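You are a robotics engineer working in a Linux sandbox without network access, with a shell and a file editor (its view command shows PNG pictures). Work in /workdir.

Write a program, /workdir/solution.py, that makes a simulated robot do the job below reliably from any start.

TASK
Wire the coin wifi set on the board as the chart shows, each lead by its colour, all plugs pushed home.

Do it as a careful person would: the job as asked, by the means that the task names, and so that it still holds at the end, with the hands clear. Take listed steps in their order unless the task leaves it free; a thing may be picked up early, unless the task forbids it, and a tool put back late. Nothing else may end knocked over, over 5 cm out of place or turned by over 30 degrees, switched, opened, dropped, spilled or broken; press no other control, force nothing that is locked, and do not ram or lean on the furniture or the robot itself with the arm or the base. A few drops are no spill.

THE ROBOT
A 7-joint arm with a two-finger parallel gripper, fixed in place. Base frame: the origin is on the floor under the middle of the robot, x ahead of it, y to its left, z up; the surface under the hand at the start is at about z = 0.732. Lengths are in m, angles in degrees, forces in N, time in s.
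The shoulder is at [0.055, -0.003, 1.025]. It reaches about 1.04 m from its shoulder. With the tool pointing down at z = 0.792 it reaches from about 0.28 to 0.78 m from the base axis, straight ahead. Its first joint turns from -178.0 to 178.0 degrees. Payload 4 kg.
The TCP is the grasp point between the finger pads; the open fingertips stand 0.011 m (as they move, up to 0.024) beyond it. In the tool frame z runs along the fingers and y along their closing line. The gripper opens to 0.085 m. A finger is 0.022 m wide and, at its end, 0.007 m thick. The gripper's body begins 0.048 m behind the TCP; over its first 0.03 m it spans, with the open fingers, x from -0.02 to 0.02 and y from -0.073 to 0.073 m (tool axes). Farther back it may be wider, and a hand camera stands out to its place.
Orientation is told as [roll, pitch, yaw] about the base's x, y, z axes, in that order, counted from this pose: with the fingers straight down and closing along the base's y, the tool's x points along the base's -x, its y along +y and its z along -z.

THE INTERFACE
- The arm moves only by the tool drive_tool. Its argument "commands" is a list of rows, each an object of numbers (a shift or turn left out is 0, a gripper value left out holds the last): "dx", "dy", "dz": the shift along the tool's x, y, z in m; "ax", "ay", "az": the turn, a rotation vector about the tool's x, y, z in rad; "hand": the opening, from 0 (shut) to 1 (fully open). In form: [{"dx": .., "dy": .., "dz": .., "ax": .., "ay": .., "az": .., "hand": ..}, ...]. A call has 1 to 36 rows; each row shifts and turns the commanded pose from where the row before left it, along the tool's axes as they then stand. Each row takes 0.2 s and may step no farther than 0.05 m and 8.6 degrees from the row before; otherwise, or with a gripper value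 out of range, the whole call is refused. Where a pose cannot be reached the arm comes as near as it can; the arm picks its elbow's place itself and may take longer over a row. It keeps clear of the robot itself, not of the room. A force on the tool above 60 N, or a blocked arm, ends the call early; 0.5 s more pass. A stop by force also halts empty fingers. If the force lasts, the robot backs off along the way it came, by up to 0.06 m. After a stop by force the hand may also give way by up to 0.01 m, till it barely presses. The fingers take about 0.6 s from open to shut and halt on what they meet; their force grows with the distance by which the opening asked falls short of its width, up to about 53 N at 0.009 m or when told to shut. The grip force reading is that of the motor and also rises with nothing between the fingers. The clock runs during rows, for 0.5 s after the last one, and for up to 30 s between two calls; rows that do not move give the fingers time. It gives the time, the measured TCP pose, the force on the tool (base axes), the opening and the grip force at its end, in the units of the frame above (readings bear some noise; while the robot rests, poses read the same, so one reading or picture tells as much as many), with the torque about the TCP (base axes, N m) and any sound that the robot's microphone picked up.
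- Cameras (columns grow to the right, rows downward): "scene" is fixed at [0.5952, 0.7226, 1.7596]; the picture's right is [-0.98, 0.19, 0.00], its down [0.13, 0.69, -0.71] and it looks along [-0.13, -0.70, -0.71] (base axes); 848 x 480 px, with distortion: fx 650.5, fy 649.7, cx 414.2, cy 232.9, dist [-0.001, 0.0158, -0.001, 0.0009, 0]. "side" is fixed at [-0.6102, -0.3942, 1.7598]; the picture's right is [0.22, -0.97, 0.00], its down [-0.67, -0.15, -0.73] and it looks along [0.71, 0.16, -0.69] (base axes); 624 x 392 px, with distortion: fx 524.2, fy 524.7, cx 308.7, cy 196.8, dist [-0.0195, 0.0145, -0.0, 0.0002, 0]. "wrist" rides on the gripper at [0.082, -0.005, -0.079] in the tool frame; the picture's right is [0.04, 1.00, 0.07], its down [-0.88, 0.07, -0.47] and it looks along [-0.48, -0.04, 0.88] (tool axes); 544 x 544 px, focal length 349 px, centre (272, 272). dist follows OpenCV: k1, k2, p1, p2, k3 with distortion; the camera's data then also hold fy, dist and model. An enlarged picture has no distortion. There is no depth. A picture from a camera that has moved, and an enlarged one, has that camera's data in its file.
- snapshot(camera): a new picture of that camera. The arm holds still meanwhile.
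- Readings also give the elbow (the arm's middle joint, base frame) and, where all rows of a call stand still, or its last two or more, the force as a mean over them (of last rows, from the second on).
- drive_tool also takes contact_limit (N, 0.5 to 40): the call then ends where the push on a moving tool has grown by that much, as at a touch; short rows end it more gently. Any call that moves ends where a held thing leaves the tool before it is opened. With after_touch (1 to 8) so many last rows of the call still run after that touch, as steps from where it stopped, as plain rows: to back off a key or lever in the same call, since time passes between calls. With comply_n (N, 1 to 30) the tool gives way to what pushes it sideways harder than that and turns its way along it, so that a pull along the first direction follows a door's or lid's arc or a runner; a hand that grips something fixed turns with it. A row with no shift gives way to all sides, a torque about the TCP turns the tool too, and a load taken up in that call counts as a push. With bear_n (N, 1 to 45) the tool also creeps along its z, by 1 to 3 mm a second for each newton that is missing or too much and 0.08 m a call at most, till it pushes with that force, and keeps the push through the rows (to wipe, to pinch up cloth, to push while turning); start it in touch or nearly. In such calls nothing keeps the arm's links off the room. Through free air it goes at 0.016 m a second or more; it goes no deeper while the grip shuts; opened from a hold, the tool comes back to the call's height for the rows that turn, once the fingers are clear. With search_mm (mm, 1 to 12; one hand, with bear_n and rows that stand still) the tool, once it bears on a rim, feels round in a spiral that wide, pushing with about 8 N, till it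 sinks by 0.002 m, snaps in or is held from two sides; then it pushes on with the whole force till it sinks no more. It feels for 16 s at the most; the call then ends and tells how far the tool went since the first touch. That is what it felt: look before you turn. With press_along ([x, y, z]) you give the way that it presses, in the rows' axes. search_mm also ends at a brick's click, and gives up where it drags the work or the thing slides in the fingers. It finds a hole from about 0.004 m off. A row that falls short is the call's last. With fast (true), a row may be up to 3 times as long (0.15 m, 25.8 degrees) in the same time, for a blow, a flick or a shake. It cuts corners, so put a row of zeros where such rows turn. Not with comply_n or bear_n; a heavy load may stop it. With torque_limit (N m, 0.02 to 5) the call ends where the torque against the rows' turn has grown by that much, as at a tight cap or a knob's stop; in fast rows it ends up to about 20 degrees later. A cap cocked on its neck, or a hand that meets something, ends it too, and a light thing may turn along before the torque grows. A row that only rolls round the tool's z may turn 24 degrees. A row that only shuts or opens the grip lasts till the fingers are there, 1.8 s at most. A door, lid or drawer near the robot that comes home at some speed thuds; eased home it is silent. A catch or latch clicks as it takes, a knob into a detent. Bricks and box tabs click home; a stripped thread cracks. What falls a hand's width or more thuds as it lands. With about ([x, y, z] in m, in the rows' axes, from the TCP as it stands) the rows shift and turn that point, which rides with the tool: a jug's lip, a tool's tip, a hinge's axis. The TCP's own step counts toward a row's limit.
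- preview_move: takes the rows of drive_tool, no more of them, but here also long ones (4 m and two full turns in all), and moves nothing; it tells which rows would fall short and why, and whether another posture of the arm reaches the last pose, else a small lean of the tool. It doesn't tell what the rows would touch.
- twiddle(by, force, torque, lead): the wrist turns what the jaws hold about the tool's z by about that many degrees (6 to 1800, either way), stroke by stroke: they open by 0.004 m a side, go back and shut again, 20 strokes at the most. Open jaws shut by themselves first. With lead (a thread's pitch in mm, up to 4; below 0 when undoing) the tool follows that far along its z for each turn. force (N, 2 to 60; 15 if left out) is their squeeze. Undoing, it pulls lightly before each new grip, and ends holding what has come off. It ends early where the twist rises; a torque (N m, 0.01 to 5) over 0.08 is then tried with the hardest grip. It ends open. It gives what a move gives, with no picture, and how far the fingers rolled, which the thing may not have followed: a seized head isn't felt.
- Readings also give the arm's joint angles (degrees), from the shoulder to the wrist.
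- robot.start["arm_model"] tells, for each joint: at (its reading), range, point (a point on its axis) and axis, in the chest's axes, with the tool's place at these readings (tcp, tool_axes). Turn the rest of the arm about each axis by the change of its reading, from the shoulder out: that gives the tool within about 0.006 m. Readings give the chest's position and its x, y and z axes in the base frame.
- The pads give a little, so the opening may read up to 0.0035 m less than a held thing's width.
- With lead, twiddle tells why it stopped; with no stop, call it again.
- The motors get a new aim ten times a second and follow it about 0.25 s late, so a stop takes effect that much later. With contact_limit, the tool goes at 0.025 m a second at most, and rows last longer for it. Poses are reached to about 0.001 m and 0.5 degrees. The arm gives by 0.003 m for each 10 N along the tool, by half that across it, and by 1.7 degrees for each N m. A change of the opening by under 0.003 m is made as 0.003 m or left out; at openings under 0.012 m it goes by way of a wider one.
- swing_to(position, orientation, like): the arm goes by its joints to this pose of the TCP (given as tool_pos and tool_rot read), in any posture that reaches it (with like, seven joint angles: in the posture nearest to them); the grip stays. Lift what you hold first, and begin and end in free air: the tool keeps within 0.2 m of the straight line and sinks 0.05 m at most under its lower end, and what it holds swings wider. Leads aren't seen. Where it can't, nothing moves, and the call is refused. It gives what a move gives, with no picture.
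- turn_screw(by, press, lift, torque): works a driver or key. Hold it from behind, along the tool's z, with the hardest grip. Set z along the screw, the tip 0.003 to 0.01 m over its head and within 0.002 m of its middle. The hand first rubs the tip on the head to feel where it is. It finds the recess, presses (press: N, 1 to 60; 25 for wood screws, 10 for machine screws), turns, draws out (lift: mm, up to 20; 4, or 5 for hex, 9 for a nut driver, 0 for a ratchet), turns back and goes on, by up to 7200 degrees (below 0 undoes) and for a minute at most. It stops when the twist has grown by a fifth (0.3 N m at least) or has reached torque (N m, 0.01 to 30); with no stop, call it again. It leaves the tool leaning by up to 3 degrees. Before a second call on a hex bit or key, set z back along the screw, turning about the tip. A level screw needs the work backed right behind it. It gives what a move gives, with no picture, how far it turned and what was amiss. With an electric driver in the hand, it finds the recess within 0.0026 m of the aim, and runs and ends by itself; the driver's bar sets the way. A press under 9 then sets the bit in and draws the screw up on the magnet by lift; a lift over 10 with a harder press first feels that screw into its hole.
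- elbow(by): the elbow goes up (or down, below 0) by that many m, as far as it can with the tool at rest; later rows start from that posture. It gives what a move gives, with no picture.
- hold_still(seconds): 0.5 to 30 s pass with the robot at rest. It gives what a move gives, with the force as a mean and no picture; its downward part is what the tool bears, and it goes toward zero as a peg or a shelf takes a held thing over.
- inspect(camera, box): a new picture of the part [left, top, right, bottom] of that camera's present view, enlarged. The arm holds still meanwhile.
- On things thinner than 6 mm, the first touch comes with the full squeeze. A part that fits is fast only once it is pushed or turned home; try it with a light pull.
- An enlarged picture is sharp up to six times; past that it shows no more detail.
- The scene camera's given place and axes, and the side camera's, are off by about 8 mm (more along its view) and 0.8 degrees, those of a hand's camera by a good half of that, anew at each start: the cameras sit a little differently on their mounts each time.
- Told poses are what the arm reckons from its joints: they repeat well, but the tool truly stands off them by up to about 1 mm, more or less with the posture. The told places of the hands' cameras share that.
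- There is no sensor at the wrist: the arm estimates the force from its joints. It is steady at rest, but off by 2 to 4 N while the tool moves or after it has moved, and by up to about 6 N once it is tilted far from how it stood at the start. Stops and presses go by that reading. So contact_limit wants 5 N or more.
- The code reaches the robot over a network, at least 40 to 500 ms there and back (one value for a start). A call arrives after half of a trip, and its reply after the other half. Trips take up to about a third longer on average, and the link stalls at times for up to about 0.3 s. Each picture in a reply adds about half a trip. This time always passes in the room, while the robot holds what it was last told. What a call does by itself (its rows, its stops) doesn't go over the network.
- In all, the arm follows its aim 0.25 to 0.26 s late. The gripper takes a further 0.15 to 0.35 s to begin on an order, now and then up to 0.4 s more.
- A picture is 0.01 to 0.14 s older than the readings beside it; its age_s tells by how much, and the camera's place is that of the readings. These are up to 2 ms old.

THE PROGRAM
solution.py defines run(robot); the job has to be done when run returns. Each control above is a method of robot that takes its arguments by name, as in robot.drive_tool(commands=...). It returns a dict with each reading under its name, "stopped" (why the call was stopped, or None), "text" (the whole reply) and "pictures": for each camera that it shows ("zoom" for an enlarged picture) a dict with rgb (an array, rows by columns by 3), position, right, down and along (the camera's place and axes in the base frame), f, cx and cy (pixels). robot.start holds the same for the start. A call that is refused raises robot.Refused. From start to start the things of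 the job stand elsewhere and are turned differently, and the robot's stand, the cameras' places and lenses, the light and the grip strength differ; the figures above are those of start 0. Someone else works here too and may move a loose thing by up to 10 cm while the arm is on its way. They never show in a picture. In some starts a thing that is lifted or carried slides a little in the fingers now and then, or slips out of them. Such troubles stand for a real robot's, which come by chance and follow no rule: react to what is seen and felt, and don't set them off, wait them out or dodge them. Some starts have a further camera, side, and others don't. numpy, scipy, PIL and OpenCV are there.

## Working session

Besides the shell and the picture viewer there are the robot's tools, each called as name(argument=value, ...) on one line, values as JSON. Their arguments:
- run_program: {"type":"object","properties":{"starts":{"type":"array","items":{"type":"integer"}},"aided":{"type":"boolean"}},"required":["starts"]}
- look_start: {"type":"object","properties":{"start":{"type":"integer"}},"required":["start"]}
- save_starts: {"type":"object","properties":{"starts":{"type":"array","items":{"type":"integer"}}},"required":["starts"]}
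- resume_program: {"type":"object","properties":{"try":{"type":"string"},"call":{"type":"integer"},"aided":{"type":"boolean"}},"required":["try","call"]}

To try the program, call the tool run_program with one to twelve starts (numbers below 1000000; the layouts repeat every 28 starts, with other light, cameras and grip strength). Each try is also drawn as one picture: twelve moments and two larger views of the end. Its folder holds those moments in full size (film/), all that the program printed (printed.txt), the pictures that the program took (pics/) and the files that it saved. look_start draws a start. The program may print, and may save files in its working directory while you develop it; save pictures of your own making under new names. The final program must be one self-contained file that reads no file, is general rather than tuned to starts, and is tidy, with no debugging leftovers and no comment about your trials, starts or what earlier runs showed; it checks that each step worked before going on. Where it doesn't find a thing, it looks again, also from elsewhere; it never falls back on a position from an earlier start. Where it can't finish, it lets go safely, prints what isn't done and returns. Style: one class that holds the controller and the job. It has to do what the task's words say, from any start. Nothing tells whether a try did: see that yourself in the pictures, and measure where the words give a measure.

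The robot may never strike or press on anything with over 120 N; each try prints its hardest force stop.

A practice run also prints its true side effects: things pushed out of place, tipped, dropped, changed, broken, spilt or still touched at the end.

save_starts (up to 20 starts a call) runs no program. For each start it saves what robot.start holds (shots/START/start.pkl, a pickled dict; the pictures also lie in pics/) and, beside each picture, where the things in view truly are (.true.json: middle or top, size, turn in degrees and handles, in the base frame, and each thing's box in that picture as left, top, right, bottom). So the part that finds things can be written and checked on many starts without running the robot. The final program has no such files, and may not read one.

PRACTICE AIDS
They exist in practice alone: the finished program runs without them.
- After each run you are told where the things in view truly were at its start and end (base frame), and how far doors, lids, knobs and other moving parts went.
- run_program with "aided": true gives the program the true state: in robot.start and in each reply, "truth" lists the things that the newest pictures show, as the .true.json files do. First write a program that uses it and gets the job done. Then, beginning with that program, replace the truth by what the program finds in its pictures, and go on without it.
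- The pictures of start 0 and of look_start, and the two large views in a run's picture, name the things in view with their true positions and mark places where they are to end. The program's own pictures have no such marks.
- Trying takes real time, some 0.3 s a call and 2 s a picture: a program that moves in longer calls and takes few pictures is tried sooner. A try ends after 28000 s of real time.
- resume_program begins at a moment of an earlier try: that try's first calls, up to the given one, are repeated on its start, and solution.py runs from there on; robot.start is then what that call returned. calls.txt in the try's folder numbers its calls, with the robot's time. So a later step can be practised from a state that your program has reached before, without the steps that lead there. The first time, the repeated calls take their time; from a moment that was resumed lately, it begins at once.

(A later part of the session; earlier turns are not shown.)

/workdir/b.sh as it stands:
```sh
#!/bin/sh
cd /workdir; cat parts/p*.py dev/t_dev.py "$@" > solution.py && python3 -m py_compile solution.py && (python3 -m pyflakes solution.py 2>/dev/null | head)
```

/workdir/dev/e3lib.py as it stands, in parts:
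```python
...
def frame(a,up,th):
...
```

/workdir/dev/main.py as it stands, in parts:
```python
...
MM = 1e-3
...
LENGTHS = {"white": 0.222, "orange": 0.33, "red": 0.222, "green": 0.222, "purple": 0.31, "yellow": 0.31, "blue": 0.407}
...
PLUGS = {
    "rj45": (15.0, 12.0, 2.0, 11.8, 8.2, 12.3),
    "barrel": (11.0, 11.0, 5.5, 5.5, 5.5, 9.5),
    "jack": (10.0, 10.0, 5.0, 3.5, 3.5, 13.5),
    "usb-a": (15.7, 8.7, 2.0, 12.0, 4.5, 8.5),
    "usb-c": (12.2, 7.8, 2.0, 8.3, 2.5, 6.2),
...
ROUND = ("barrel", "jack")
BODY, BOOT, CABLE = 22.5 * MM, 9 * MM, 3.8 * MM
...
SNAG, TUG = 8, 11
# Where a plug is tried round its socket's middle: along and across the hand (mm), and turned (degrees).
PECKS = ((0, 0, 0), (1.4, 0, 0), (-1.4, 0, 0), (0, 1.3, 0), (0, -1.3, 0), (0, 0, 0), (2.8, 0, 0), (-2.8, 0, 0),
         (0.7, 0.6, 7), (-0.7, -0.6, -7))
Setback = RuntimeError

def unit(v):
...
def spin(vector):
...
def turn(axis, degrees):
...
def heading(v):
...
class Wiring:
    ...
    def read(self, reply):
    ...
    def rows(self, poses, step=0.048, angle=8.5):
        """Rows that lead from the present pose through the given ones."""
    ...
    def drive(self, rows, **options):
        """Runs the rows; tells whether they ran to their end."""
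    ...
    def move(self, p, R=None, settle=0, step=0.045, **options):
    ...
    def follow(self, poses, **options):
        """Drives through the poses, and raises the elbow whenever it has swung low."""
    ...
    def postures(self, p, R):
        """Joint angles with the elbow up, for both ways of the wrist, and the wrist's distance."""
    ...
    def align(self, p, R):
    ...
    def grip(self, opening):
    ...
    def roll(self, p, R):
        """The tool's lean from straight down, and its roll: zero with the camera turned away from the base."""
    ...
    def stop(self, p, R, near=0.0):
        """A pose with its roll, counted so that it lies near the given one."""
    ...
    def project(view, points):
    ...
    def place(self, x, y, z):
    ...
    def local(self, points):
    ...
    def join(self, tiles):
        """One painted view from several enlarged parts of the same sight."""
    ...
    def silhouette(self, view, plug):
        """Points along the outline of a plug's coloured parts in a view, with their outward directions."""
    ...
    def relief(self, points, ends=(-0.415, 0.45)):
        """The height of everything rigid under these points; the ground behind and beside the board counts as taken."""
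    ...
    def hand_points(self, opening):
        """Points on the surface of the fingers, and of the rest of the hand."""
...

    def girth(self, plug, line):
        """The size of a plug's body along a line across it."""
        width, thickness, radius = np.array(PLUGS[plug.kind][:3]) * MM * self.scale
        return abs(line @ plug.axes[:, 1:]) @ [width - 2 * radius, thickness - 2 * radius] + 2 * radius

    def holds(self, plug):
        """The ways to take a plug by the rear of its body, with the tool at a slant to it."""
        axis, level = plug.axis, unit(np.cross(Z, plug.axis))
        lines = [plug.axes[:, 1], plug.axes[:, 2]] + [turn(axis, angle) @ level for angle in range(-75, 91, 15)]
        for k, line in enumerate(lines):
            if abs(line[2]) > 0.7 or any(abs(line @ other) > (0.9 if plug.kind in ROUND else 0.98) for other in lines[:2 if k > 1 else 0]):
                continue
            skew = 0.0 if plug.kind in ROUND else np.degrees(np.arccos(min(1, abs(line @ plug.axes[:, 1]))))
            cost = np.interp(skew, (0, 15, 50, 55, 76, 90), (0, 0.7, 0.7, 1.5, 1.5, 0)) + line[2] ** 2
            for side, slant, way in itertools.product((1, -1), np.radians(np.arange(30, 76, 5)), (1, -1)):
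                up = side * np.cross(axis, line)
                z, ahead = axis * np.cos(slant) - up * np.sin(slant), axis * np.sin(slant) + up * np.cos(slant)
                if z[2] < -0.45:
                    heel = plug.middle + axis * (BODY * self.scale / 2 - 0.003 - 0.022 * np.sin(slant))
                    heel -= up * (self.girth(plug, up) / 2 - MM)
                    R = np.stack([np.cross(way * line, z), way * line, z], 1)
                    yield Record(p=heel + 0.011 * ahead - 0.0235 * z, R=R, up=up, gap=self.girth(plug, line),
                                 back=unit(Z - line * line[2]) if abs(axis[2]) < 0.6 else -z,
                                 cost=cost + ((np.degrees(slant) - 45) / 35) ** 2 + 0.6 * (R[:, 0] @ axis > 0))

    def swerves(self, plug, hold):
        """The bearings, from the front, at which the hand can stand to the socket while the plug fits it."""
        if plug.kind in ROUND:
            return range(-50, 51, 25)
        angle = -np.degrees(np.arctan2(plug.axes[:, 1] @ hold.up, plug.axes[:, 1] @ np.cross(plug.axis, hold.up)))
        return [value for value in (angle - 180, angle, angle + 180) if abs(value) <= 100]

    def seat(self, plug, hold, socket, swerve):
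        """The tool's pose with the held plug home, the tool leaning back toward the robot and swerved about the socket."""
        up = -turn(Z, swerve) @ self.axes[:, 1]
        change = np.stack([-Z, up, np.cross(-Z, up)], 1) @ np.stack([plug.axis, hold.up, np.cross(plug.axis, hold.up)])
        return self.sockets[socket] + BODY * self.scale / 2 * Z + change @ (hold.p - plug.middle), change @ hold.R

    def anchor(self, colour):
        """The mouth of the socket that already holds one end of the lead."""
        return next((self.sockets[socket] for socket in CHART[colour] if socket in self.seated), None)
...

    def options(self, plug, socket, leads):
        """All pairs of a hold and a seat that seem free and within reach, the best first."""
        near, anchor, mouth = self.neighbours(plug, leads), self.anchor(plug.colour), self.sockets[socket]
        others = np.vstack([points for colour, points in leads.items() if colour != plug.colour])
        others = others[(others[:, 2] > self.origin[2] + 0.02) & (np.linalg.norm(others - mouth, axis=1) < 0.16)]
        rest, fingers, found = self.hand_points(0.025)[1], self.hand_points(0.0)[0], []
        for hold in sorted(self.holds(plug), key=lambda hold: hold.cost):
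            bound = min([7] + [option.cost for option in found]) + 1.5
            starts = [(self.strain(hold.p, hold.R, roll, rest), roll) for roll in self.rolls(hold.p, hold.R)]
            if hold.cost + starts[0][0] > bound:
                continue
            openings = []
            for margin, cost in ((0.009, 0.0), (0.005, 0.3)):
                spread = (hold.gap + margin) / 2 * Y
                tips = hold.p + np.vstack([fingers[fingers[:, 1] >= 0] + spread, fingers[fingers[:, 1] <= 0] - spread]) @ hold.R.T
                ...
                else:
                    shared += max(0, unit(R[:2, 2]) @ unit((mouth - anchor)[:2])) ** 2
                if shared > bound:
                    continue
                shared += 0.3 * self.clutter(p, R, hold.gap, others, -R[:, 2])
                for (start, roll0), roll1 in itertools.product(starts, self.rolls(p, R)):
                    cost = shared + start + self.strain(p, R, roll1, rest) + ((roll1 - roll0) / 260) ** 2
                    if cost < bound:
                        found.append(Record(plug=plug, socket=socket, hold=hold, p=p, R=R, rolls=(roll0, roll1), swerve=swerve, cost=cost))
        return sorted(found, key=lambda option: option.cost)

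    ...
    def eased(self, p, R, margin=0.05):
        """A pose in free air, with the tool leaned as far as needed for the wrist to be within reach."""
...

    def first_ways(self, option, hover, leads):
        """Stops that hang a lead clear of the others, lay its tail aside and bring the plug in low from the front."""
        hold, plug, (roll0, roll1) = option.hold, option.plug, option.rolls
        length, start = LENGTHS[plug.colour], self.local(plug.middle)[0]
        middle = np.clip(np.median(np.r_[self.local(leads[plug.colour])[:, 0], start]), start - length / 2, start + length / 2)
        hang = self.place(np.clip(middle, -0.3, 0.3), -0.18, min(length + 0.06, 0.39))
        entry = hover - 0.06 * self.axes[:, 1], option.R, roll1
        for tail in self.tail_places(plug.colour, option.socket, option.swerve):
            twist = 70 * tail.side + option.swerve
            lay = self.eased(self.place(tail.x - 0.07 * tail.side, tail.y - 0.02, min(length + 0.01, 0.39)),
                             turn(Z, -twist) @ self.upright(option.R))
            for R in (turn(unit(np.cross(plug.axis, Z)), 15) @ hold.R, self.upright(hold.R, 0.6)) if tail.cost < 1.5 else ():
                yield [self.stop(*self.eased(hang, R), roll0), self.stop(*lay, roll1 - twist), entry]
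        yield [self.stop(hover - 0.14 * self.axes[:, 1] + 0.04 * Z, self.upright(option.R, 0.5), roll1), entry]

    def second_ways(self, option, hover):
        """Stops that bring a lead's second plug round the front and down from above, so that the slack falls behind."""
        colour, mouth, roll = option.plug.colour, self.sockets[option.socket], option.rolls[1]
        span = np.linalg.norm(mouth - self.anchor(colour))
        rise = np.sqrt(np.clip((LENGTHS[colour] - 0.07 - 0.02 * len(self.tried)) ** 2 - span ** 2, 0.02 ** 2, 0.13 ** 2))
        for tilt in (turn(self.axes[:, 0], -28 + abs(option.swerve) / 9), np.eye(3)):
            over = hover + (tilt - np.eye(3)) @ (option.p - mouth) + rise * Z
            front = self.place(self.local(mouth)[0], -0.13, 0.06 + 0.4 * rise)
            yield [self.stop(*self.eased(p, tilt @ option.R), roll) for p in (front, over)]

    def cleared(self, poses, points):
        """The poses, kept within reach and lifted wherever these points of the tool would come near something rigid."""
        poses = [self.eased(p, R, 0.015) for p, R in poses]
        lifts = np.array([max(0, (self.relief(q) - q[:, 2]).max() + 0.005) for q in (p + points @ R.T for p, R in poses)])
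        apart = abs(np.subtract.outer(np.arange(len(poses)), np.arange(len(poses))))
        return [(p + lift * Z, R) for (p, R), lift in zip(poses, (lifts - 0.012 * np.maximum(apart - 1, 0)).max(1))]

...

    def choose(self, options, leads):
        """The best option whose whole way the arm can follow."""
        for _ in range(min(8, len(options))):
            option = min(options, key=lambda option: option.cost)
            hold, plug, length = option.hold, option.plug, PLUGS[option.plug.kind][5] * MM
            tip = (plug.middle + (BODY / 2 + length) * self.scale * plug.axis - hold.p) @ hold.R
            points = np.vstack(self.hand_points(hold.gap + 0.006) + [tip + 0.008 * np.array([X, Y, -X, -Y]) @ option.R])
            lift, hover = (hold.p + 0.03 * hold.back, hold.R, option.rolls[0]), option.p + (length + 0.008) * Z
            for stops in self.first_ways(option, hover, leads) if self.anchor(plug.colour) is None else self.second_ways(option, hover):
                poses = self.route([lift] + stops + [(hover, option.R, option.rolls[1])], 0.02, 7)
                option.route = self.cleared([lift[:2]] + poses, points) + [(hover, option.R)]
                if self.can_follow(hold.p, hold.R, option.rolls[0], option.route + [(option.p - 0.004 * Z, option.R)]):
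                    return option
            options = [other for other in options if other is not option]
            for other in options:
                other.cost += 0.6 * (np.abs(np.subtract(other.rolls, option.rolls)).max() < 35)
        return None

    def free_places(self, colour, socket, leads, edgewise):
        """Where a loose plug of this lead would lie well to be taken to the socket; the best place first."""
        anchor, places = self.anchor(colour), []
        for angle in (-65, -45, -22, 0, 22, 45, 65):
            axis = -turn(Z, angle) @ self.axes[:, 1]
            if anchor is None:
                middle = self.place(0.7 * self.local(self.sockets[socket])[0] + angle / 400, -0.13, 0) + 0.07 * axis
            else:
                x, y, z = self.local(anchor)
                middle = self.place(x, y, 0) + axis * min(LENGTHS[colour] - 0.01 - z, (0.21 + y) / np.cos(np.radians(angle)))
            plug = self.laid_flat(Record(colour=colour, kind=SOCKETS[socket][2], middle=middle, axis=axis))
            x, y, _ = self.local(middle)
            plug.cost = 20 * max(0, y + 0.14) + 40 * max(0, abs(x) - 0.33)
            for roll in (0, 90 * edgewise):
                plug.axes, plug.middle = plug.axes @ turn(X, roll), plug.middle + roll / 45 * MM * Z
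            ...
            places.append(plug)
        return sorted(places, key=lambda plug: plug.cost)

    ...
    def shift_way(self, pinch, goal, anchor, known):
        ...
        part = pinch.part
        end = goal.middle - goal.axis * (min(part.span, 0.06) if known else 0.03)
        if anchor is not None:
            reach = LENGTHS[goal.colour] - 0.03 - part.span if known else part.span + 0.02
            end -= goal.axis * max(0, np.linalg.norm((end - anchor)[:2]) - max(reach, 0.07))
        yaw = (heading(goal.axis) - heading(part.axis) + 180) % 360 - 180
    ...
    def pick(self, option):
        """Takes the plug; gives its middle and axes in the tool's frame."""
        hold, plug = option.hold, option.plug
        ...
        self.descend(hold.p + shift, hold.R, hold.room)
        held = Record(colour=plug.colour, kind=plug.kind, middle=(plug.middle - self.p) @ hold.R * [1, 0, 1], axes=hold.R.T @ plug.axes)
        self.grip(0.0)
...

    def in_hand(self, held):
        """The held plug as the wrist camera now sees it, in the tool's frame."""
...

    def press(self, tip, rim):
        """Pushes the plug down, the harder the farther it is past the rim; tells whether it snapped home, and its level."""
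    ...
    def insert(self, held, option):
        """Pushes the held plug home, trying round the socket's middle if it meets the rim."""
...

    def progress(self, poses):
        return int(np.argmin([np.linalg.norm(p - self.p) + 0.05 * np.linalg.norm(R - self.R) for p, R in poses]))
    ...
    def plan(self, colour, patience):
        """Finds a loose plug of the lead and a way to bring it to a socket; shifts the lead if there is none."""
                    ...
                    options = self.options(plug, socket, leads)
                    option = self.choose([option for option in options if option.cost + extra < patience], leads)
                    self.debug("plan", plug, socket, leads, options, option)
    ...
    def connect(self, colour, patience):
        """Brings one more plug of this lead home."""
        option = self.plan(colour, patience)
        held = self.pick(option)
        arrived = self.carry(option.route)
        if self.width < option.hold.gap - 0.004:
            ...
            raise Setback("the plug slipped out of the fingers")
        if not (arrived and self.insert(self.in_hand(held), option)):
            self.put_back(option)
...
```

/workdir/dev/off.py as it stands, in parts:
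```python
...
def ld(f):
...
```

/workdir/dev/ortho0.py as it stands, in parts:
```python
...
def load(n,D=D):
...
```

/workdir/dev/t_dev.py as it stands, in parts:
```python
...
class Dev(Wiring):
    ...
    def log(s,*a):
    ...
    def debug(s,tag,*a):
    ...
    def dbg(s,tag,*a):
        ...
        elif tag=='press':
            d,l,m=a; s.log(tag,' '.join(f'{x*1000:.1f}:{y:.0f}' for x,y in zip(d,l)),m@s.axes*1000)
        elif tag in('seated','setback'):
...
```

```bash
cd /workdir; ./lg 010_start0 505 825 175 | grep -v "press\|SETBACK"; ls runs/010_start0 | awk '$1>="0505" && $1<="0825"' | grep jpg | tr '\n' ' '
```

```text
506 elbow [14.3, 77.2, 72.5, 142.7, 28.4, -82.1, -69.9] [4.9, 61.9, 53.1, 142.5, 21.5, -72.7, -47.7]
507 hand 0.60 w 14.9 [0.1 0.4 0.4] [-0 -1.2 -0 ] [5 62 53 142 22 -73 -48.] [-1.6 -0.2 -0.9]
515 heard drive_tool snap
519 REACH row 2 (row 2: joint 4 at its end; short by 0.03 m and 0.0 degrees) [-72.1, 76.3, -60.1, 144.9, -19.9, -86.6, 57.7]
520 SEATED green
533 survey 3 green rj45 [120.8 -111.6 10.4] yaw -63 pitch -4 score 0.99 | green rj45 [87.2 -65.2 36.1] yaw -71 pitch -52 score 0.49 | green rj45 [101 -72.8 8.1] yaw 119 pitch 
542 measure green rj45 [120.3 -110.7 8.5] yaw -64 pitch -9 roll 81 fit 0.68 
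542 plan injector DATA 0 NONE best 9.0
551 pinch cost 0.3 w 11.6 [120.3 -110.7 8.5] span 0 goal [-64.4 -190.9 8 ] -112 2.0
568 survey 3 green rj45 [-57.7 -151.5 7.8] yaw -141 pitch -1 score 1.00 | green rj45 [-27.1 -131.2 10.8] yaw 31 pitch 8 score 0.53 | green rj45 [-8.2 -112 25.9] yaw -117 pitch
577 measure green rj45 [-57.2 -151.1 8.4] yaw -141 pitch -1 roll 86 fit 0.77 
577 plan injector DATA 0 NONE best 9.0
588 pinch cost 0.4 w 11.9 [-57.2 -151.1 8.4] span 0 goal [-0 -203.4 8 ] -90 2.1
604 survey 3 green rj45 [-5.8 -177.1 8.5] yaw -113 pitch 5 score 0.99 | green rj45 [12.2 -143.9 9.2] yaw 59 pitch 9 score 0.54 | green rj45 [25.7 -92.9 44.3] yaw -92 pitch -24
613 measure green rj45 [-5.9 -176.5 6.6] yaw -114 pitch 0 roll 90 fit 0.83 
613 plan injector DATA 0 NONE best 9.0
633 pinch cost 0.0 w 1.6 [8.5 -143.8 5.7] span 0.036 goal [64.3 -190.9 8 ] -68 2.3
649 survey 3 green rj45 [48 -177.2 8.6] yaw -89 pitch 7 score 0.99 | green rj45 [45.1 -133.8 11.5] yaw 99 pitch 17 score 0.51 | green rj45 [37.4 -105.9 32.6] yaw 129 pitch 45 
658 measure green rj45 [47.4 -176.6 6.4] yaw -90 pitch 0 roll 90 fit 0.75 
658 plan injector DATA 0 NONE best 9.0
666 pinch cost 0.2 w 5.1 [46.8 -146.3 5.5] span 0.03 goal [-64.4 -190.9 8 ] -112 3.0
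682 survey 3 green rj45 [-54.3 -163.3 7.8] yaw -132 pitch 3 score 1.00 | green rj45 [-29.9 -134.5 9.5] yaw 51 pitch 7 score 0.53 | green rj45 [-14.1 -107.7 26.6] yaw -141 pitc
691 measure green rj45 [-54.5 -162.6 7.5] yaw -132 pitch -0 roll 88 fit 0.84 
691 plan injector DATA 0 NONE best 9.0
699 pinch cost 0.3 w 5.9 [-37 -143.3 7.7] span 0.026 goal [-0 -203.4 8 ] -90 4.2
715 survey 3 green rj45 [-4.3 -178.9 8.5] yaw -112 pitch 4 score 0.99 | green rj45 [12 -125 7.6] yaw 81 pitch 1 score 0.51 | green rj45 [29.8 -66.4 55.6] yaw 74 pitch 19 score
724 measure green rj45 [-4.2 -178.2 6.6] yaw -112 pitch 0 roll 90 fit 0.77 
724 plan injector DATA 0 NONE best 9.0
735 pinch cost 0.3 w 11.9 [-4.2 -178.2 6.6] span 0 goal [64.3 -190.9 8 ] -68 4.3
751 survey 3 green rj45 [51.4 -179.1 9 ] yaw -86 pitch 6 score 0.99 | green rj45 [52.1 -143.6 8.5] yaw 87 pitch 7 score 0.53 | green rj45 [40.1 -113.9 27.7] yaw -89 pitch -42 
760 measure green rj45 [51.3 -178.9 6.6] yaw -87 pitch 0 roll 90 fit 0.78 
760 plan injector DATA 0 NONE best 9.0
769 pinch cost 0.3 w 11.6 [51.3 -178.9 6.6] span 0 goal [-121.5 -153.1 8 ] -135 4.7
786 survey 3 green rj45 [-95.4 -128.7 10.8] yaw -149 pitch 5 score 0.99 | green rj45 [-47.9 -97.9 23.1] yaw 39 pitch 34 score 0.49 | green rj45 [-64.8 -105.6 10.7] yaw 41 pitc
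795 measure green rj45 [-96.1 -127.9 9.7] yaw -150 pitch -0 roll 60 fit 0.74 
796 plan injector DATA 3 cost 3.74 slant 55 clutter 0.4 open 25 room 2.0 rolls [108.9 -108.2] swerve 60 n 47 cam A yz -0.00
806 pre 0.87 [-0.4 0 -0.5]
810 grip w 17.3 gap 16.4 dp [-1 -0.1 -0.9] [-1.1 -2 2.1]
813 TUG [78.8 -126.7 70 ] [-0.6 2.5 2.1]  12: the force on the tool changed by as much as was asked; the commanded po
815 TUG [82.1 -123.9 70.1] [-2.2 3.3 1.1]  4: the force on the tool changed by as much as was asked; the commanded pos
0507_hand.jpg 0521_seated.jpg 0533_survey.jpg 0542_measure.jpg 0556_setback.jpg 0568_survey.jpg 0577_measure.jpg 0592_setback.jpg 0604_survey.jpg 0613_measure.jpg 0637_setback.jpg 0649_survey.jpg 0658_measure.jpg 0670_setback.jpg 0682_survey.jpg 0691_measure.jpg 0703_setback.jpg 0715_survey.jpg 0724_measure.jpg 0739_setback.jpg 0751_survey.jpg 0760_measure.jpg 0774_setback.jpg 0786_survey.jpg 0795_measure.jpg 0806_pre.jpg 0814_tug.jpg 0816_tug.jpg 0823_setback.jpg 
```

```bash
cd /workdir && cat > dev/o_why.py <<'E'
import sys; sys.path.insert(0,'/workdir/dev')
from off import *
for a in sys.argv[1:]:
    r,n=a.split(':'); s,(p,so,L,o)=ld(f'{r}/{int(n):04d}_plan.pkz')
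    print(a,so,'shoulder',s.local(s.shoulder),'socket',s.local(s.sockets[so]))
    rest=s.hand_points(0.025)[1]
    def why(p,R):
        (j,_),reach=s.postures(p,R); P=p+rest@R.T; room=(P[:,2]-s.relief(P)).min()
        return f'reach {reach:.3f} q6 {j[5]:.0f} room {room*1000:.0f} roll {s.roll(p,R)[1]:.0f}'
    for h in s.holds(p):
        sl=round(np.degrees(np.arccos(h.R[:,2]@p.axis)))
        if h.cost<float(os.environ.get('C',1.0)) and sl in (35,45,60): print(f'c {h.cost:.1f} slant {sl} yz {h.R[2,1]:.2f} gap {h.gap*1000:.0f}','B' if h.R[:,0]@p.axis<0 else 'A',why(h.p,h.R),*[f'| sw {w:.0f} '+why(*s.seat(p,h,so,w)) for w in s.swerves(p,h)])
E
python3 dev/o_why.py 010_start0:658 010_start0:613; python3 dev/mont.py /tmp/a.jpg 2 700 runs/010_start0/0814_tug.jpg runs/010_start0/0823_setback.jpg
```

```text
010_start0:658 injector DATA shoulder [ 0.003 -0.568  0.293] socket [ 0.101 -0.032  0.04 ]
c 0.7 slant 35 yz -0.00 gap 12 A reach 0.671 q6 109 room -23 roll -174 | sw -90 reach 0.545 q6 58 room 26 roll 99 | sw 90 reach 0.611 q6 74 room 2 roll -78
c 0.1 slant 35 yz 0.00 gap 12 B reach 0.671 q6 109 room -67 roll 6 | sw -90 reach 0.545 q6 58 room 33 roll -81 | sw 90 reach 0.611 q6 74 room 2 roll 102
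c 0.6 slant 45 yz -0.00 gap 12 A reach 0.631 q6 94 room 2 roll -174 | sw -90 reach 0.554 q6 65 room 2 roll 99 | sw 90 reach 0.632 q6 83 room -20 roll -78
c 0.0 slant 45 yz 0.00 gap 12 B reach 0.631 q6 94 room -42 roll 6 | sw -90 reach 0.554 q6 65 room 18 roll -81 | sw 90 reach 0.632 q6 83 room -1 roll 102
c 0.8 slant 60 yz -0.00 gap 12 A reach 0.562 q6 72 room 26 roll -174 | sw -90 reach 0.573 q6 77 room -35 roll 98 | sw 90 reach 0.665 q6 97 room -56 roll -78
c 0.2 slant 60 yz 0.00 gap 12 B reach 0.562 q6 72 room -6 roll 6 | sw -90 reach 0.573 q6 77 room -8 roll -82 | sw 90 reach 0.665 q6 97 room -6 roll 102
010_start0:613 injector DATA shoulder [ 0.003 -0.568  0.293] socket [ 0.101 -0.032  0.04 ]
c 0.7 slant 35 yz -0.00 gap 12 A reach 0.654 q6 104 room -22 roll 156 | sw -90 reach 0.545 q6 58 room 26 roll 99 | sw 90 reach 0.611 q6 74 room 2 roll -78
c 0.1 slant 35 yz 0.00 gap 12 B reach 0.654 q6 104 room -66 roll -24 | sw -90 reach 0.545 q6 58 room 33 roll -81 | sw 90 reach 0.611 q6 74 room 2 roll 102
c 0.6 slant 45 yz -0.00 gap 12 A reach 0.615 q6 90 room 0 roll 156 | sw -90 reach 0.554 q6 65 room 2 roll 99 | sw 90 reach 0.632 q6 83 room -20 roll -78
c 0.0 slant 45 yz 0.00 gap 12 B reach 0.615 q6 90 room -42 roll -24 | sw -90 reach 0.554 q6 65 room 18 roll -81 | sw 90 reach 0.632 q6 83 room -1 roll 102
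c 0.8 slant 60 yz -0.00 gap 12 A reach 0.549 q6 70 room 27 roll 156 | sw -90 reach 0.573 q6 77 room -35 roll 98 | sw 90 reach 0.665 q6 97 room -56 roll -78
c 0.2 slant 60 yz 0.00 gap 12 B reach 0.549 q6 70 room -5 roll -24 | sw -90 reach 0.573 q6 77 room -8 roll -82 | sw 90 reach 0.665 q6 97 room -6 roll 102
```

View /tmp/a.jpg

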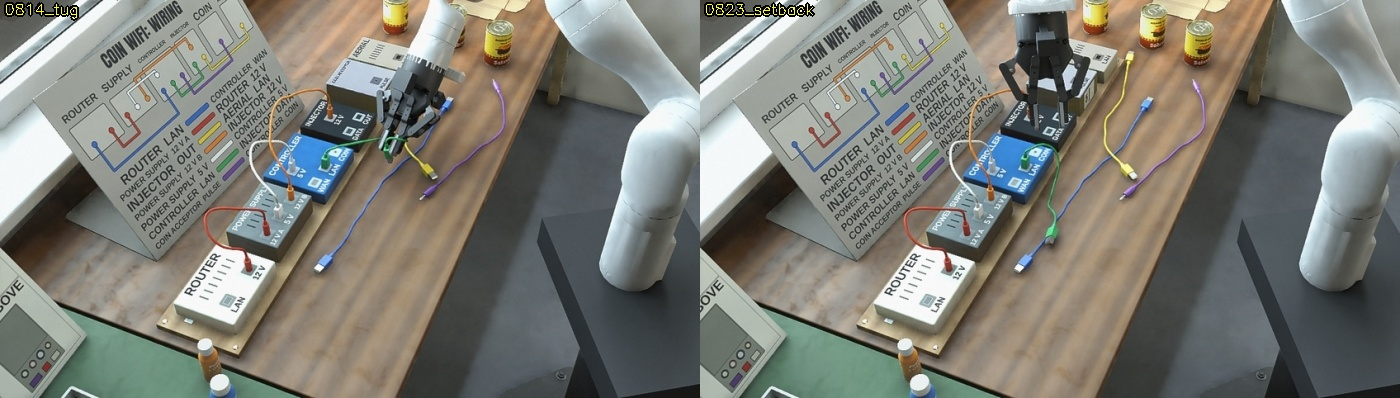

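```bash
cd /workdir && ./lg 010_start15 1080 1356 165 | grep -v "pre 0"; python3 dev/mont.py /tmp/a.jpg 2 700 runs/010_start15/1113_setback.jpg runs/010_start15/1296_setback.jpg runs/010_start15/1731_tug.jpg runs/010_start15/1739_setback.jpg
```

```text
1082 hand 0.48 w 9.5 [0.1 -0.2 0.2] [0 -0.3 0 ] [-3 52 30 133 6 -55 -28.] [1.1 2.5 3.7]
1096 press -3.0:0 1.7:1 3.1:3 4.1:9 7.4:9 8.4:15 9.3:20 9.7:24 9.8:30 9.9:36 9.9:41 [0.5 2.2 -14.4]
1102 STOP drive_tool  2: the arm was blocked [-3.7, 53.8, 28.9, 132.8, 5.9, -55.8, -28.0]
1107 heard drive_tool thud
1107 TUG [151.5 -229.8 161.7] [-2.5 -2.4 3.2]  4: the held thing left the tool
1112 SETBACK purple the plug did not go in
1141 survey 7 purple jack [306.3 -206.4 5.7] yaw 75 pitch -1 score 1.00 | purple jack [57 -253.8 9.7] yaw 159 pitch -11 score 0.99 | purple jack [296.3 -257 5.2] yaw
1150 measure purple jack [57.4 -255.2 8.2] yaw 160 pitch -15 roll -3 fit 0.93 
1151 plan controller COIN 57 cost 0.33 slant 35 clutter 0.0 open 19 room 4.6 rolls [-111.1 -4.6] swerve 0 n 49 cam B yz -0.06
1167 grip w 9.5 gap 10.0 dp [0.8 0.3 0.8] [0.1 2.2 4 ]
1173 hand 0.83 w 9.5 [0 0.1 0 ] [-0 -0.1 0 ] [-8 40 27 118 46 -16 -58.] [-0.4 0.3 3.2]
1184 press -3.0:0 0.6:1 2.4:6 3.8:12 7.3:11 7.9:17 8.1:23 8.4:27 8.5:34 8.5:38 8.6:42 [-0.2 1.8 -12.5]
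1190 STOP drive_tool  2: the arm was blocked [-6.6, 42.8, 28.2, 118.5, 44.4, -17.9, -57.4]
1198 SETBACK purple the plug did not go in
1212 survey 3 purple jack [36.6 -266.3 6.4] yaw 76 pitch -1 score 1.00 | purple jack [202.3 -246.1 7.2] yaw 85 pitch -2 score 1.00 | purple jack [31.9 -301 4.7] yaw 
1221 measure purple jack [202.2 -247 7.4] yaw 85 pitch -4 roll -5 fit 0.81 
1223 plan controller COIN 36 cost 1.44 slant 75 clutter 0.0 open 19 room 3.2 rolls [-167 -4.6] swerve 0 n 56 cam B yz -0.08
1235 grip w 9.5 gap 10.0 dp [-0 0.6 -0.1] [1.5 1.3 0.5]
1241 hand 0.30 w 9.5 [-0.1 0.8 -0.1] [0 0 0.] [-18 69 7 135 -11 -98 -11.] [1.4 1.6 6.7]
1255 press -3.6:0 1.0:-2 2.6:4 3.7:8 6.8:11 7.7:14 8.3:21 8.5:26 8.6:31 8.6:37 8.7:40 [-0.4 0.8 -13.7]
1265 press -2.4:0 0.2:2 0.3:8 0.2:14 [-0.3 -0.3 -3 ]
1282 press -3.0:0 1.4:1 2.9:6 3.9:9 7.4:10 8.0:15 9.1:19 9.3:24 10.4:29 11.3:33 11.3:39 11.8:43 [0.1 1.9 -16.4]
1287 STOP drive_tool  2: the arm was blocked [-17.9, 69.5, 6.0, 134.2, -10.9, -93.9, -10.3]
1290 TUG [41.4 -56 62.9] [-1.1 2.5 3.1]  2: the force on the tool changed by as much as was asked; the commanded pos
1292 TUG [41.4 -56 62.8] [0 0.7 2.8]  1: the force on the tool changed by as much as was asked; the commanded pos
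1295 SETBACK purple the plug did not go in
1324 survey 7 purple jack [187.6 -219.8 6.1] yaw -131 pitch 2 score 1.00 | purple jack [208.5 -190.9 7 ] yaw 58 pitch 6 score 0.63 | purple jack [121.9 -48 50 ] yaw 
1333 measure purple jack [188.3 -219.3 6.2] yaw -131 pitch 0 roll 11 fit 0.78 
1334 plan controller COIN 22 cost 0.27 slant 55 clutter 0.0 open 19 room -0.8 rolls [-29.6 -30.5] swerve -25 n 41 cam B yz 0.18
1344 grip w 9.5 gap 10.0 dp [0.3 0.7 1.1] [2.8 2.4 0.5]
1346 TUG [153.5 -176.5 358.4] [-4.8 2.8 -4.4]  6: the force on the tool changed by as much as was asked; the commanded pos
1348 TUG [152.3 -178.7 362.2] [-5.5 4.5 -7.5]  3: the force on the tool changed by as much as was asked; the commanded pos
1354 SETBACK purple the lead was caught on the way
```

View /tmp/a.jpg

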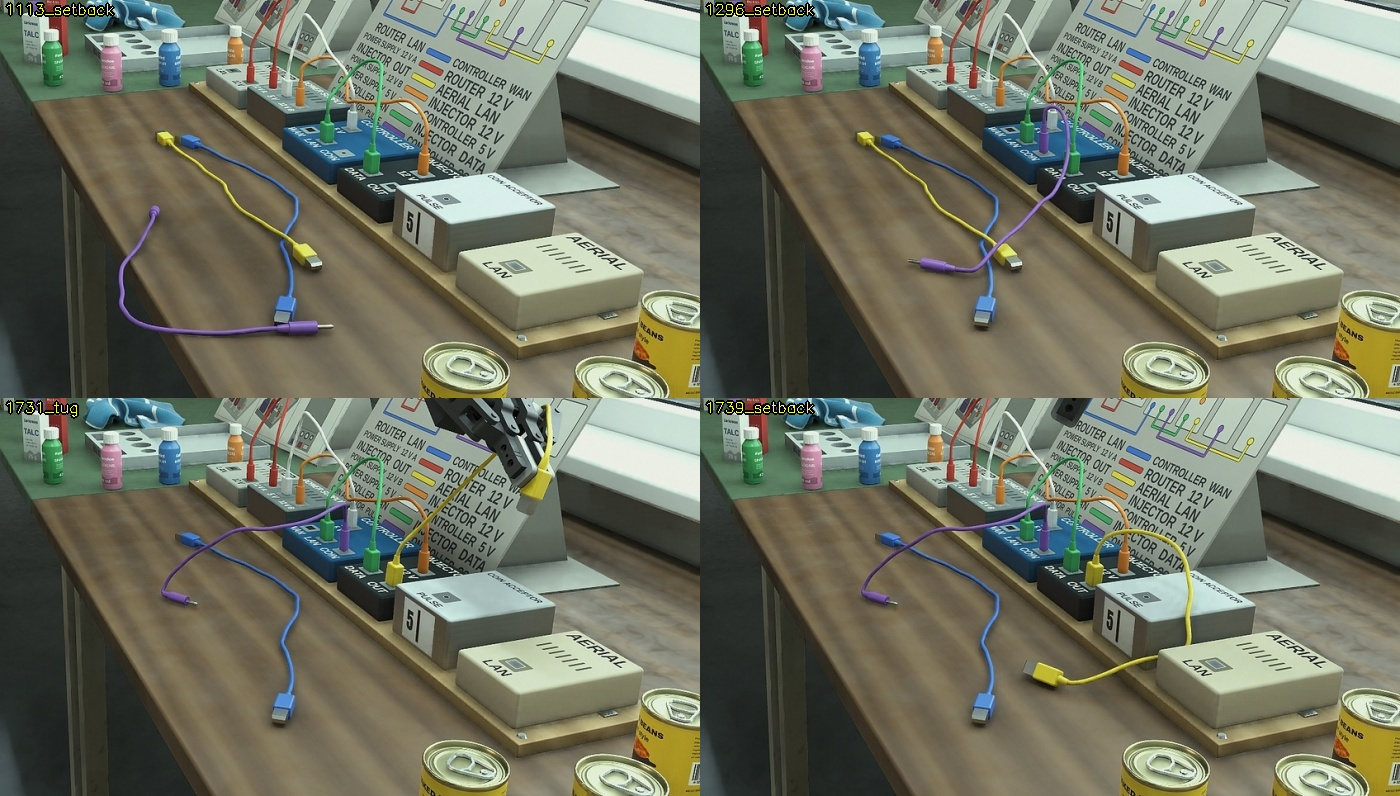

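```bash
cd /workdir; for r in 0 4 5 17 12 1; do grep -B3 "SEATED purple" runs/010_start$r/log.txt | grep " press " | sed -E 's/ t[0-9]+//' | cut -c1-150; done; python3 - <<'E'
import sys; sys.path.insert(0,'/workdir/dev')
from off import *
s,(V,L,P)=ld('010_start15/1324_survey.pkz')
ims=[]
m=s.sockets['controller COIN']
home=Record(colour='purple',kind='jack',middle=m+BODY*s.scale/2*Z,axes=np.stack([-Z,s.axes[:,0],-s.axes[:,1]],1))
for v in V:
    for t in v.tiles:
        u=s.project(t,m+0.012*Z)
        if (u>40).all() and (u<504).all():
            im=cv2.resize(t.rgb[int(u[1])-40:int(u[1])+40,int(u[0])-40:int(u[0])+40,::-1],None,fx=4,fy=4,interpolation=cv2.INTER_CUBIC)
            for x in s.project(t,s.silhouette(t,home)[0]): cv2.circle(im,tuple(((x-u.astype(int)+40.5)*4).astype(int).tolist()),1,(255,255,255),-1)
            ims.append(im)
cv2.imwrite('/tmp/a.jpg',np.hstack(ims[:4]))
E
```

```text
890 press -2.9:0 1.1:1 3.5:4 6.0:8 8.0:11 9.4:17 10.5:22 12.2:27 13.0:32 13.1:39 [  0.7  -0.5 -16.8]
989 press -3.3:0 0.5:-0 3.5:3 5.1:5 7.3:8 8.9:13 9.7:19 11.4:22 13.6:25 [  0.4  -0.2 -17.8]
917 press -3.1:0 0.5:-0 3.6:0 6.4:3 7.8:7 8.9:11 12.8:10 [  0.3   0.9 -16.6]
975 press -3.6:0 0.9:2 2.5:5 7.5:5 9.5:6 12.9:8 [ -0.4   1.  -17.9]
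879 press -2.4:0 1.3:1 3.5:5 6.5:7 7.9:11 8.8:14 12.8:14 [ -0.5   0.9 -15.6]
939 press -3.3:0 1.1:-0 3.5:3 6.1:4 7.2:9 8.5:12 11.3:13 12.9:16 [  0.2   0.6 -16.6]
627 press -2.7:0 0.6:1 3.5:4 7.1:6 8.3:10 12.9:9 [ -0.7  -0.  -15.8]
675 press -3.0:0 -1.1:2 -1.1:10 [ 0.4 -0.1 -2.1]
688 press -1.3:0 2.0:3 3.6:5 7.7:6 8.4:12 9.5:17 13.1:18 [ -1.1  -0.6 -14.8]
1838 press -2.9:0 1.0:-1 3.6:1 6.6:3 8.2:6 9.8:12 13.4:14 [ -0.2   0.7 -17.2]
1931 press -3.2:0 0.3:-1 3.4:3 5.2:6 6.9:11 7.6:15 11.6:15 [  0.4   0.3 -15.4]
1834 press -3.3:0 1.1:-1 2.7:4 3.8:8 7.3:11 7.9:16 8.9:21 9.3:27 14.1:26 [  0.    1.2 -18. ]
```

View /tmp/a.jpg

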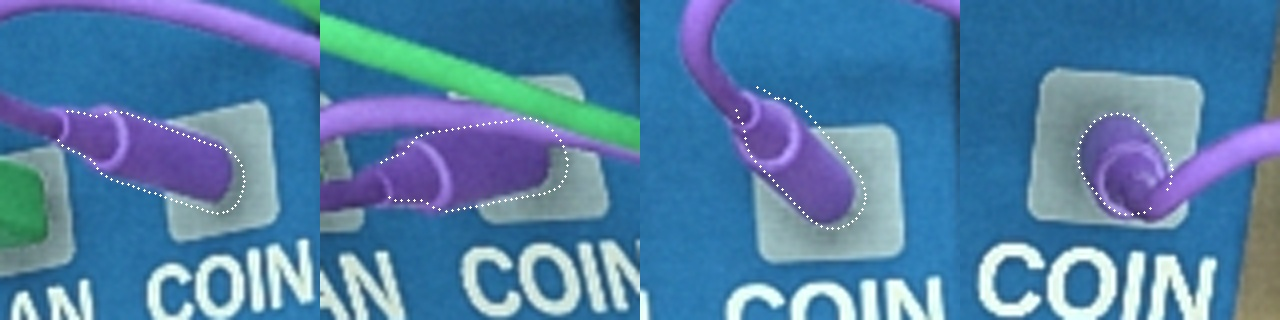

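```bash
cd /workdir && python3 - <<'E'
import re
def sub(f,a,b,n=1):
    s=open(f).read(); assert s.count(a)>=1,(f,a); open(f,'w').write(s.replace(a,b) if n==0 else s.replace(a,b,n))
def between(f,a,b,new):
    s=open(f).read(); i=s.index(a); j=s.index(b,i); open(f,'w').write(s[:i]+new+s[j:])
open('dev/ed.py','w').write('''def sub(f,a,b,n=1):
    f='/workdir/'+f; s=open(f).read(); assert s.count(a)>=1,(f,a); open(f,'w').write(s.replace(a,b) if n==0 else s.replace(a,b,n))
def between(f,a,b,new):
    f='/workdir/'+f; s=open(f).read(); i=s.index(a); j=s.index(b,i); open(f,'w').write(s[:i]+new+s[j:])
P0,P1,P2,P3,P4,P5,P6=['parts/'+x+'.py' for x in('p0_head','p1_motion','p2_camera','p3_board','p4_leads','p5_plan','p6_job')]
''')
import sys; sys.path.insert(0,'dev')
from ed import *
between(P0,'# Where a plug is tried','Setback =','''# Where a plug is tried round its socket's middle (mm along and across the hand).
PECKS = ((0, 0), (1.4, 0), (-1.4, 0), (0, 1.3), (0, -1.3), (0, 0), (2.8, 0), (-2.8, 0), (1.4, 1.3), (-1.4, -1.3))
# The arm's stiffness (N/m) downward and sideways.
FIRM, STIFF = 1900, 7000
''')
between(P5,'    def girth(','    def seat(','''    def girth(self, plug, line):
        """The size of a plug's body along a line across it."""
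        sizes = np.array(PLUGS[plug.kind][:2]) * MM * self.scale
        return sizes[0] if plug.kind in ROUND else abs(line @ plug.axes[:, 1:]) @ sizes

    def settlings(self, plug, line):
        """The angles by which a plug may roll as the fingers shut on it along this line, the likeliest first."""
        if plug.kind in ROUND:
            return [0.0]
        skew = (heading(line @ plug.axes[:, 1:]) + 90) % 180 - 90
        past_edge, flat = abs(skew) - heading(PLUGS[plug.kind]), [skew, skew - np.copysign(90, skew)]
        return [0.0] + flat if abs(past_edge) < 12 else flat[::-1 if past_edge > 0 else 1] + [0.0]

    def holds(self, plug):
        """The ways to take a plug by the rear of its body, with the tool at a slant to it."""
        axis, level = plug.axis, unit(np.cross(Z, plug.axis))
        lines = [plug.axes[:, 1], plug.axes[:, 2]] + [turn(axis, angle) @ level for angle in range(-75, 91, 15)]
        for k, line in enumerate(lines):
            square = abs(line @ plug.axes[:, 1:]).max()
            if abs(line[2]) > 0.7 or (k > 1 and square > (0.9 if plug.kind in ROUND else 0.98)):
                continue
            cost = 0.7 * (k > 1 and plug.kind not in ROUND) + line[2] ** 2
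            for side, slant, way in itertools.product((1, -1), np.radians(np.arange(30, 76, 5)), (1, -1)):
                up = side * np.cross(axis, line)
                z, ahead = axis * np.cos(slant) - up * np.sin(slant), axis * np.sin(slant) + up * np.cos(slant)
                if z[2] < -0.45:
                    heel = plug.middle + axis * (BODY * self.scale / 2 - 0.003 - 0.022 * np.sin(slant))
                    heel -= up * (self.girth(plug, up) / 2 - MM)
                    R = np.stack([np.cross(way * line, z), way * line, z], 1)
                    yield Record(p=heel + 0.011 * ahead - 0.0235 * z, R=R, up=up, gap=self.girth(plug, line),
                                 settling=self.settlings(plug, line)[0], back=unit(Z - line * line[2]) if abs(axis[2]) < 0.6 else -z,
                                 cost=cost + ((np.degrees(slant) - 45) / 35) ** 2 + 0.6 * (R[:, 0] @ axis > 0))

    def swerves(self, plug, hold):
        """The bearings, from the front, at which the hand can stand to the socket while the plug fits it."""
        if plug.kind in ROUND:
            return range(-50, 51, 25)
        broad = turn(plug.axis, hold.settling) @ plug.axes[:, 1]
        angle = -np.degrees(np.arctan2(broad @ hold.up, broad @ np.cross(plug.axis, hold.up)))
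        return [value for value in (angle - 180, angle, angle + 180) if abs(value) <= 100]

''')
sub(P5,'''    def options(self, plug, socket, leads):''','''    def options(self, plug, socket, leads, holds=None):''')
sub(P5,'''sorted(self.holds(plug), key''','''sorted(holds or self.holds(plug), key''')
sub(P5,'''found.append(Record(plug=plug, socket=socket, hold=hold, p=p, R=R, rolls=(roll0, roll1), swerve=swerve, cost=cost))''',
'''found.append(Record(plug=plug, socket=socket, leads=leads, hold=hold, p=p, R=R,
                                            rolls=(roll0, roll1), swerve=swerve, cost=cost))''')
sub(P5,'def first_ways(self, option, hover, leads):','def first_ways(self, option, hover):')
sub(P5,'self.local(leads[plug.colour])[:, 0], start','self.local(option.leads[plug.colour])[:, 0], start')
sub(P5,'self.first_ways(option, hover, leads)','self.first_ways(option, hover)')
sub(P5,'def choose(self, options, leads):','def choose(self, options):')
between(P5,'        span = np.linalg.norm(mouth - self.anchor(colour))','    def cleared(','''        span = self.anchor(colour) - mouth
        reach = LENGTHS[colour] - 0.07 - 0.02 * abs(option.swerve) / 90 - 0.01 * len(self.tried)
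        rise = np.sqrt(np.clip(reach * abs(reach) - span @ span, 0.02 ** 2, 0.13 ** 2))
        front = self.place(self.local(mouth + 0.03 * unit(span))[0], -0.13, 0.06 + 0.4 * rise)
        for tilt in (turn(self.axes[:, 0], -28 + abs(option.swerve) / 9), np.eye(3)):
            over = hover + (tilt - np.eye(3)) @ (option.p - mouth) + rise * Z
            yield [self.stop(*self.eased(p, tilt @ option.R), roll) for p in (front, over)]

''')
sub(P5,'''                middle = self.place(x, y, 0) + axis * min(LENGTHS[colour] - 0.01 - z,''','''                middle = self.place(x, y, 0) + axis * min(LENGTHS[colour] - 0.035 - z,''')
sub(P5,'''        end = goal.middle - goal.axis * (min(part.span, 0.06) if known else 0.03)
        if anchor is not None:
''','''        end = goal.middle - goal.axis * (min(part.span, 0.06) if known else 0.03)
        if anchor is not None:
            end += goal.axis * np.clip(np.linalg.norm(goal.middle - anchor) + 0.1 - LENGTHS[goal.colour], 0, 0.025)
''')
between(P6,'        held = Record(colour=plug.colour, kind=plug.kind, middle=(plug.middle - self.p)','    def in_hand(','''        middle = (plug.middle - self.p) @ hold.R * [1, 0, 1]
        self.grip(0.0)
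        self.debug("grip", hold, None)
        option = self.review(option)
        if not option:
            self.grip(hold.opening)
            raise Setback("the plug is not properly in the fingers")
        option.held = Record(colour=plug.colour, kind=plug.kind, middle=middle, axes=hold.R.T @ plug.axes @ turn(X, hold.settling))
        return option

    def review(self, option):
        """The plan that suits the way the plug has settled in the fingers, as their opening tells it."""
        hold, plug, line = option.hold, option.plug, option.hold.R[:, 1]
        misfits = {angle: abs(self.width - self.girth(plug, turn(plug.axis, -angle) @ line)) for angle in self.settlings(plug, line)}
        settling = min(misfits, key=lambda angle: misfits[angle] + 0.0005 * (angle != hold.settling))
        if misfits[settling] > 0.0012:
            return None
        change, hold.settling, hold.gap = settling - hold.settling, settling, self.width
        if abs(change) < 1:
            return option
        self.debug("rolled", change)
        return self.choose([other for other in self.options(plug, option.socket, option.leads, [Record(**vars(hold))])
                            if other.rolls[0] == option.rolls[0]])

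''')
sub(P6,'"""Takes the plug; gives its middle and axes in the tool\'s frame."""','"""Takes the plug; gives the plan to go on with, and in it the plug\'s place in the tool\'s frame."""')
between(P6,'    def press(','    def progress(','''    def wiggle(self, tip, kind):
        """Works a sticking plug to and fro: a flat one about its axis, a round one also sideways."""
        point, ahead = self.p + self.R @ tip, unit(self.R[:, 2] * [1, 1, 0])
        angle, sway = (4, MM) if kind in ROUND else (9, 0)
        turned = [(side, turn(Z, side * angle) @ self.R) for side in (1, 1, -1, -1, 0, 0)]
        self.drive(self.rows([(point + side * sway * ahead - R @ tip, R) for side, R in turned]))

    def press(self, tip, kind, rim):
        """Pushes the plug down, the harder the farther it is past the rim; tells whether it snapped home, and its depth."""
        heard, start = len(self.sounds), self.p
        creep = (0.25 * unit((start - self.shoulder) * [1, 1, 0]) + 0.1 * unit(self.R[:, 2] * [1, 1, 0])) / FIRM
        self.move(start - 0.0015 * Z)
        rest, loads, depths = self.force, [0.0], [rim - (self.p + self.R @ tip)[2]]
        sides = [np.zeros(4)]  # debug

        def shove(way, gain):
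            """One step down, steered against the sideways give of the arm under so much more load."""
            steer = 0.6 * (start - self.p) + (self.force - rest) / STIFF - creep * gain
            self.move(self.p + steer * [1, 1, 0] - way * Z)
            loads.append(self.force[2] - rest[2])
            depths.append(rim - (self.p + self.R @ tip)[2])
            sides.append(np.r_[((self.p - start) @ self.axes)[:2] * 1000, ((self.force - rest) @ self.axes)[:2]])  # debug

        shove(0.003, 0)
        sticking = [25, 38] if kind in ROUND else [17, 30]
        while "snap" not in self.sounds[heard:] and loads[-1] < np.clip(10 + 8 * depths[-1] / MM, 8, 44) and len(loads) < 24:
            if sticking and loads[-1] > sticking[0] and depths[-1] - depths[-2] < 0.5 * MM:
                self.wiggle(tip, kind)
                self.debug("wiggle", sticking[0])
                sticking.pop(0)
            shove(0.003, max(0, loads[-1] - loads[-2]))
        snapped = "snap" in self.sounds[heard:]
        if snapped:
            shove(0.002, 0.002 * FIRM)
        depth = depths[-1]
        while loads[-1] > 3 and len(loads) < 34:
            shove(-min(loads[-1], 9) / FIRM, -min(loads[-1], 9))
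        self.debug("press", depths, loads, sides)
        return "snap" in self.sounds[heard:], depth

    def insert(self, held, option):
        """Pushes the held plug home. On the rim it tries round the socket's middle; stuck deep, it takes a fresh grip."""
        mouth = self.sockets[option.socket]
        tip = held.middle + (BODY / 2 + PLUGS[held.kind][5] * MM) * self.scale * held.axes[:, 0]
        R = spin(np.cross(option.R @ held.axes[:, 0], -Z)) @ option.R
        ahead, rim, regrips, depth = unit(R[:, 2] * [1, 1, 0]), mouth[2], 0, 0.0
        for along, across in PECKS:
            if not self.align(mouth + MM * ((along - 0.5) * ahead + across * np.cross(Z, ahead) + 3 * Z) - R @ tip, R):
                return False
            snapped, depth = self.press(tip, held.kind, rim)
            while not snapped and depth > 0.0065 and regrips < 2 and self.width > option.hold.gap - 0.002:
                regrips += 1
                self.grip(option.hold.gap + 0.004)
                self.align(mouth - min(depth, 0.008) * Z - R @ tip, R)
                self.grip(0.0)
                self.debug("regrip", self.width)
                snapped, depth = self.press(tip, held.kind, rim)
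            if snapped:
                return True
            rim = np.clip(rim - depth, rim, mouth[2] + 0.002)
            self.move(self.p + max(0.0, mouth[2] + 0.005 - (self.p + self.R @ tip)[2]) * Z, step=0.005)
            if regrips or self.width < option.hold.gap - 0.004:
                return False
        return False

    def carry(self, poses):
        """Follows the poses with a lead in the fingers; goes on lower if the lead pulls, and gives up if it keeps pulling."""
        for _ in range(2):
            if self.follow(poses, contact_limit=TUG):
                return True
            self.debug("tug")
            level = max(self.p[2] - 0.02, self.origin[2] + 0.14)
            poses = [(np.minimum(p, [np.inf, np.inf, level]), R) for p, R in poses[self.progress(poses):]]
        return False

''')
sub(P6,'''        option = self.plan(colour, patience)
        held = self.pick(option)
''','''        option = self.pick(self.plan(colour, patience))
''')
sub(P6,'self.insert(self.in_hand(held), option)','self.insert(self.in_hand(option.held), option)')
sub(P6,'if option.cost + extra < patience], leads)','if option.cost + extra < patience])')
sub(P6,', rim, regrips, depth = unit(R[:, 2] * [1, 1, 0]), mouth[2], 0, 0.0',', rim, regrips = unit(R[:, 2] * [1, 1, 0]), mouth[2], 0')
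sub('dev/t_dev.py','''d,l,m=a; s.log(tag,' '.join(f'{x*1000:.1f}:{y:.0f}' for x,y in zip(d,l)),m@s.axes*1000)''','''d,l,m=a; k=int(np.argmax(np.array(d)*1000+np.array(l)/20)); m=np.array(m); s.log(tag,' '.join(f'{x*1000:.1f}:{y:.0f}' for x,y in zip(d[1:k+1],l[1:])),'top',m[k],'end',m[-1],f'{l[-1]:.0f}')''')
E
./b.sh; cat > dev/o_free.py <<'E'
import sys; sys.path.insert(0,'/workdir/dev')
from off import *
for a in sys.argv[1:]:
    r,n=a.split(':'); s,(p,so,L,o)=ld(f'{r}/{int(n):04d}_plan.pkz'); s.shunned=[]
    print(a,so,[(round(heading(g.axis@s.axes)),(s.local(g.middle)[:2]*1000).round().tolist(),round(g.cost,1)) for g in s.free_places(p.colour,so,L,True)])
E
python3 dev/o_free.py 010_start0:542 010_start0:658
```

```text
010_start0:542 injector DATA [(-68, [55.0, -168.0], np.float64(4.8)), (-90, [-0.0, -178.0], np.float64(5.0)), (-112, [-55.0, -168.0], np.float64(5.0)), (-45, [104.0, -135.0], np.float64(5.6)), (-135, [-104.0, -135.0], np.float64(6.3)), (-155, [-133.0, -94.0], np.float64(8.9)), (-25, [133.0, -94.0], np.float64(8.9))]
010_start0:658 injector DATA [(-68, [55.0, -168.0], np.float64(4.8)), (-90, [-0.0, -178.0], np.float64(5.0)), (-112, [-55.0, -168.0], np.float64(5.2)), (-45, [104.0, -135.0], np.float64(5.4)), (-135, [-104.0, -135.0], np.float64(6.4)), (-155, [-133.0, -94.0], np.float64(8.9)), (-25, [133.0, -94.0], np.float64(8.9))]
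```

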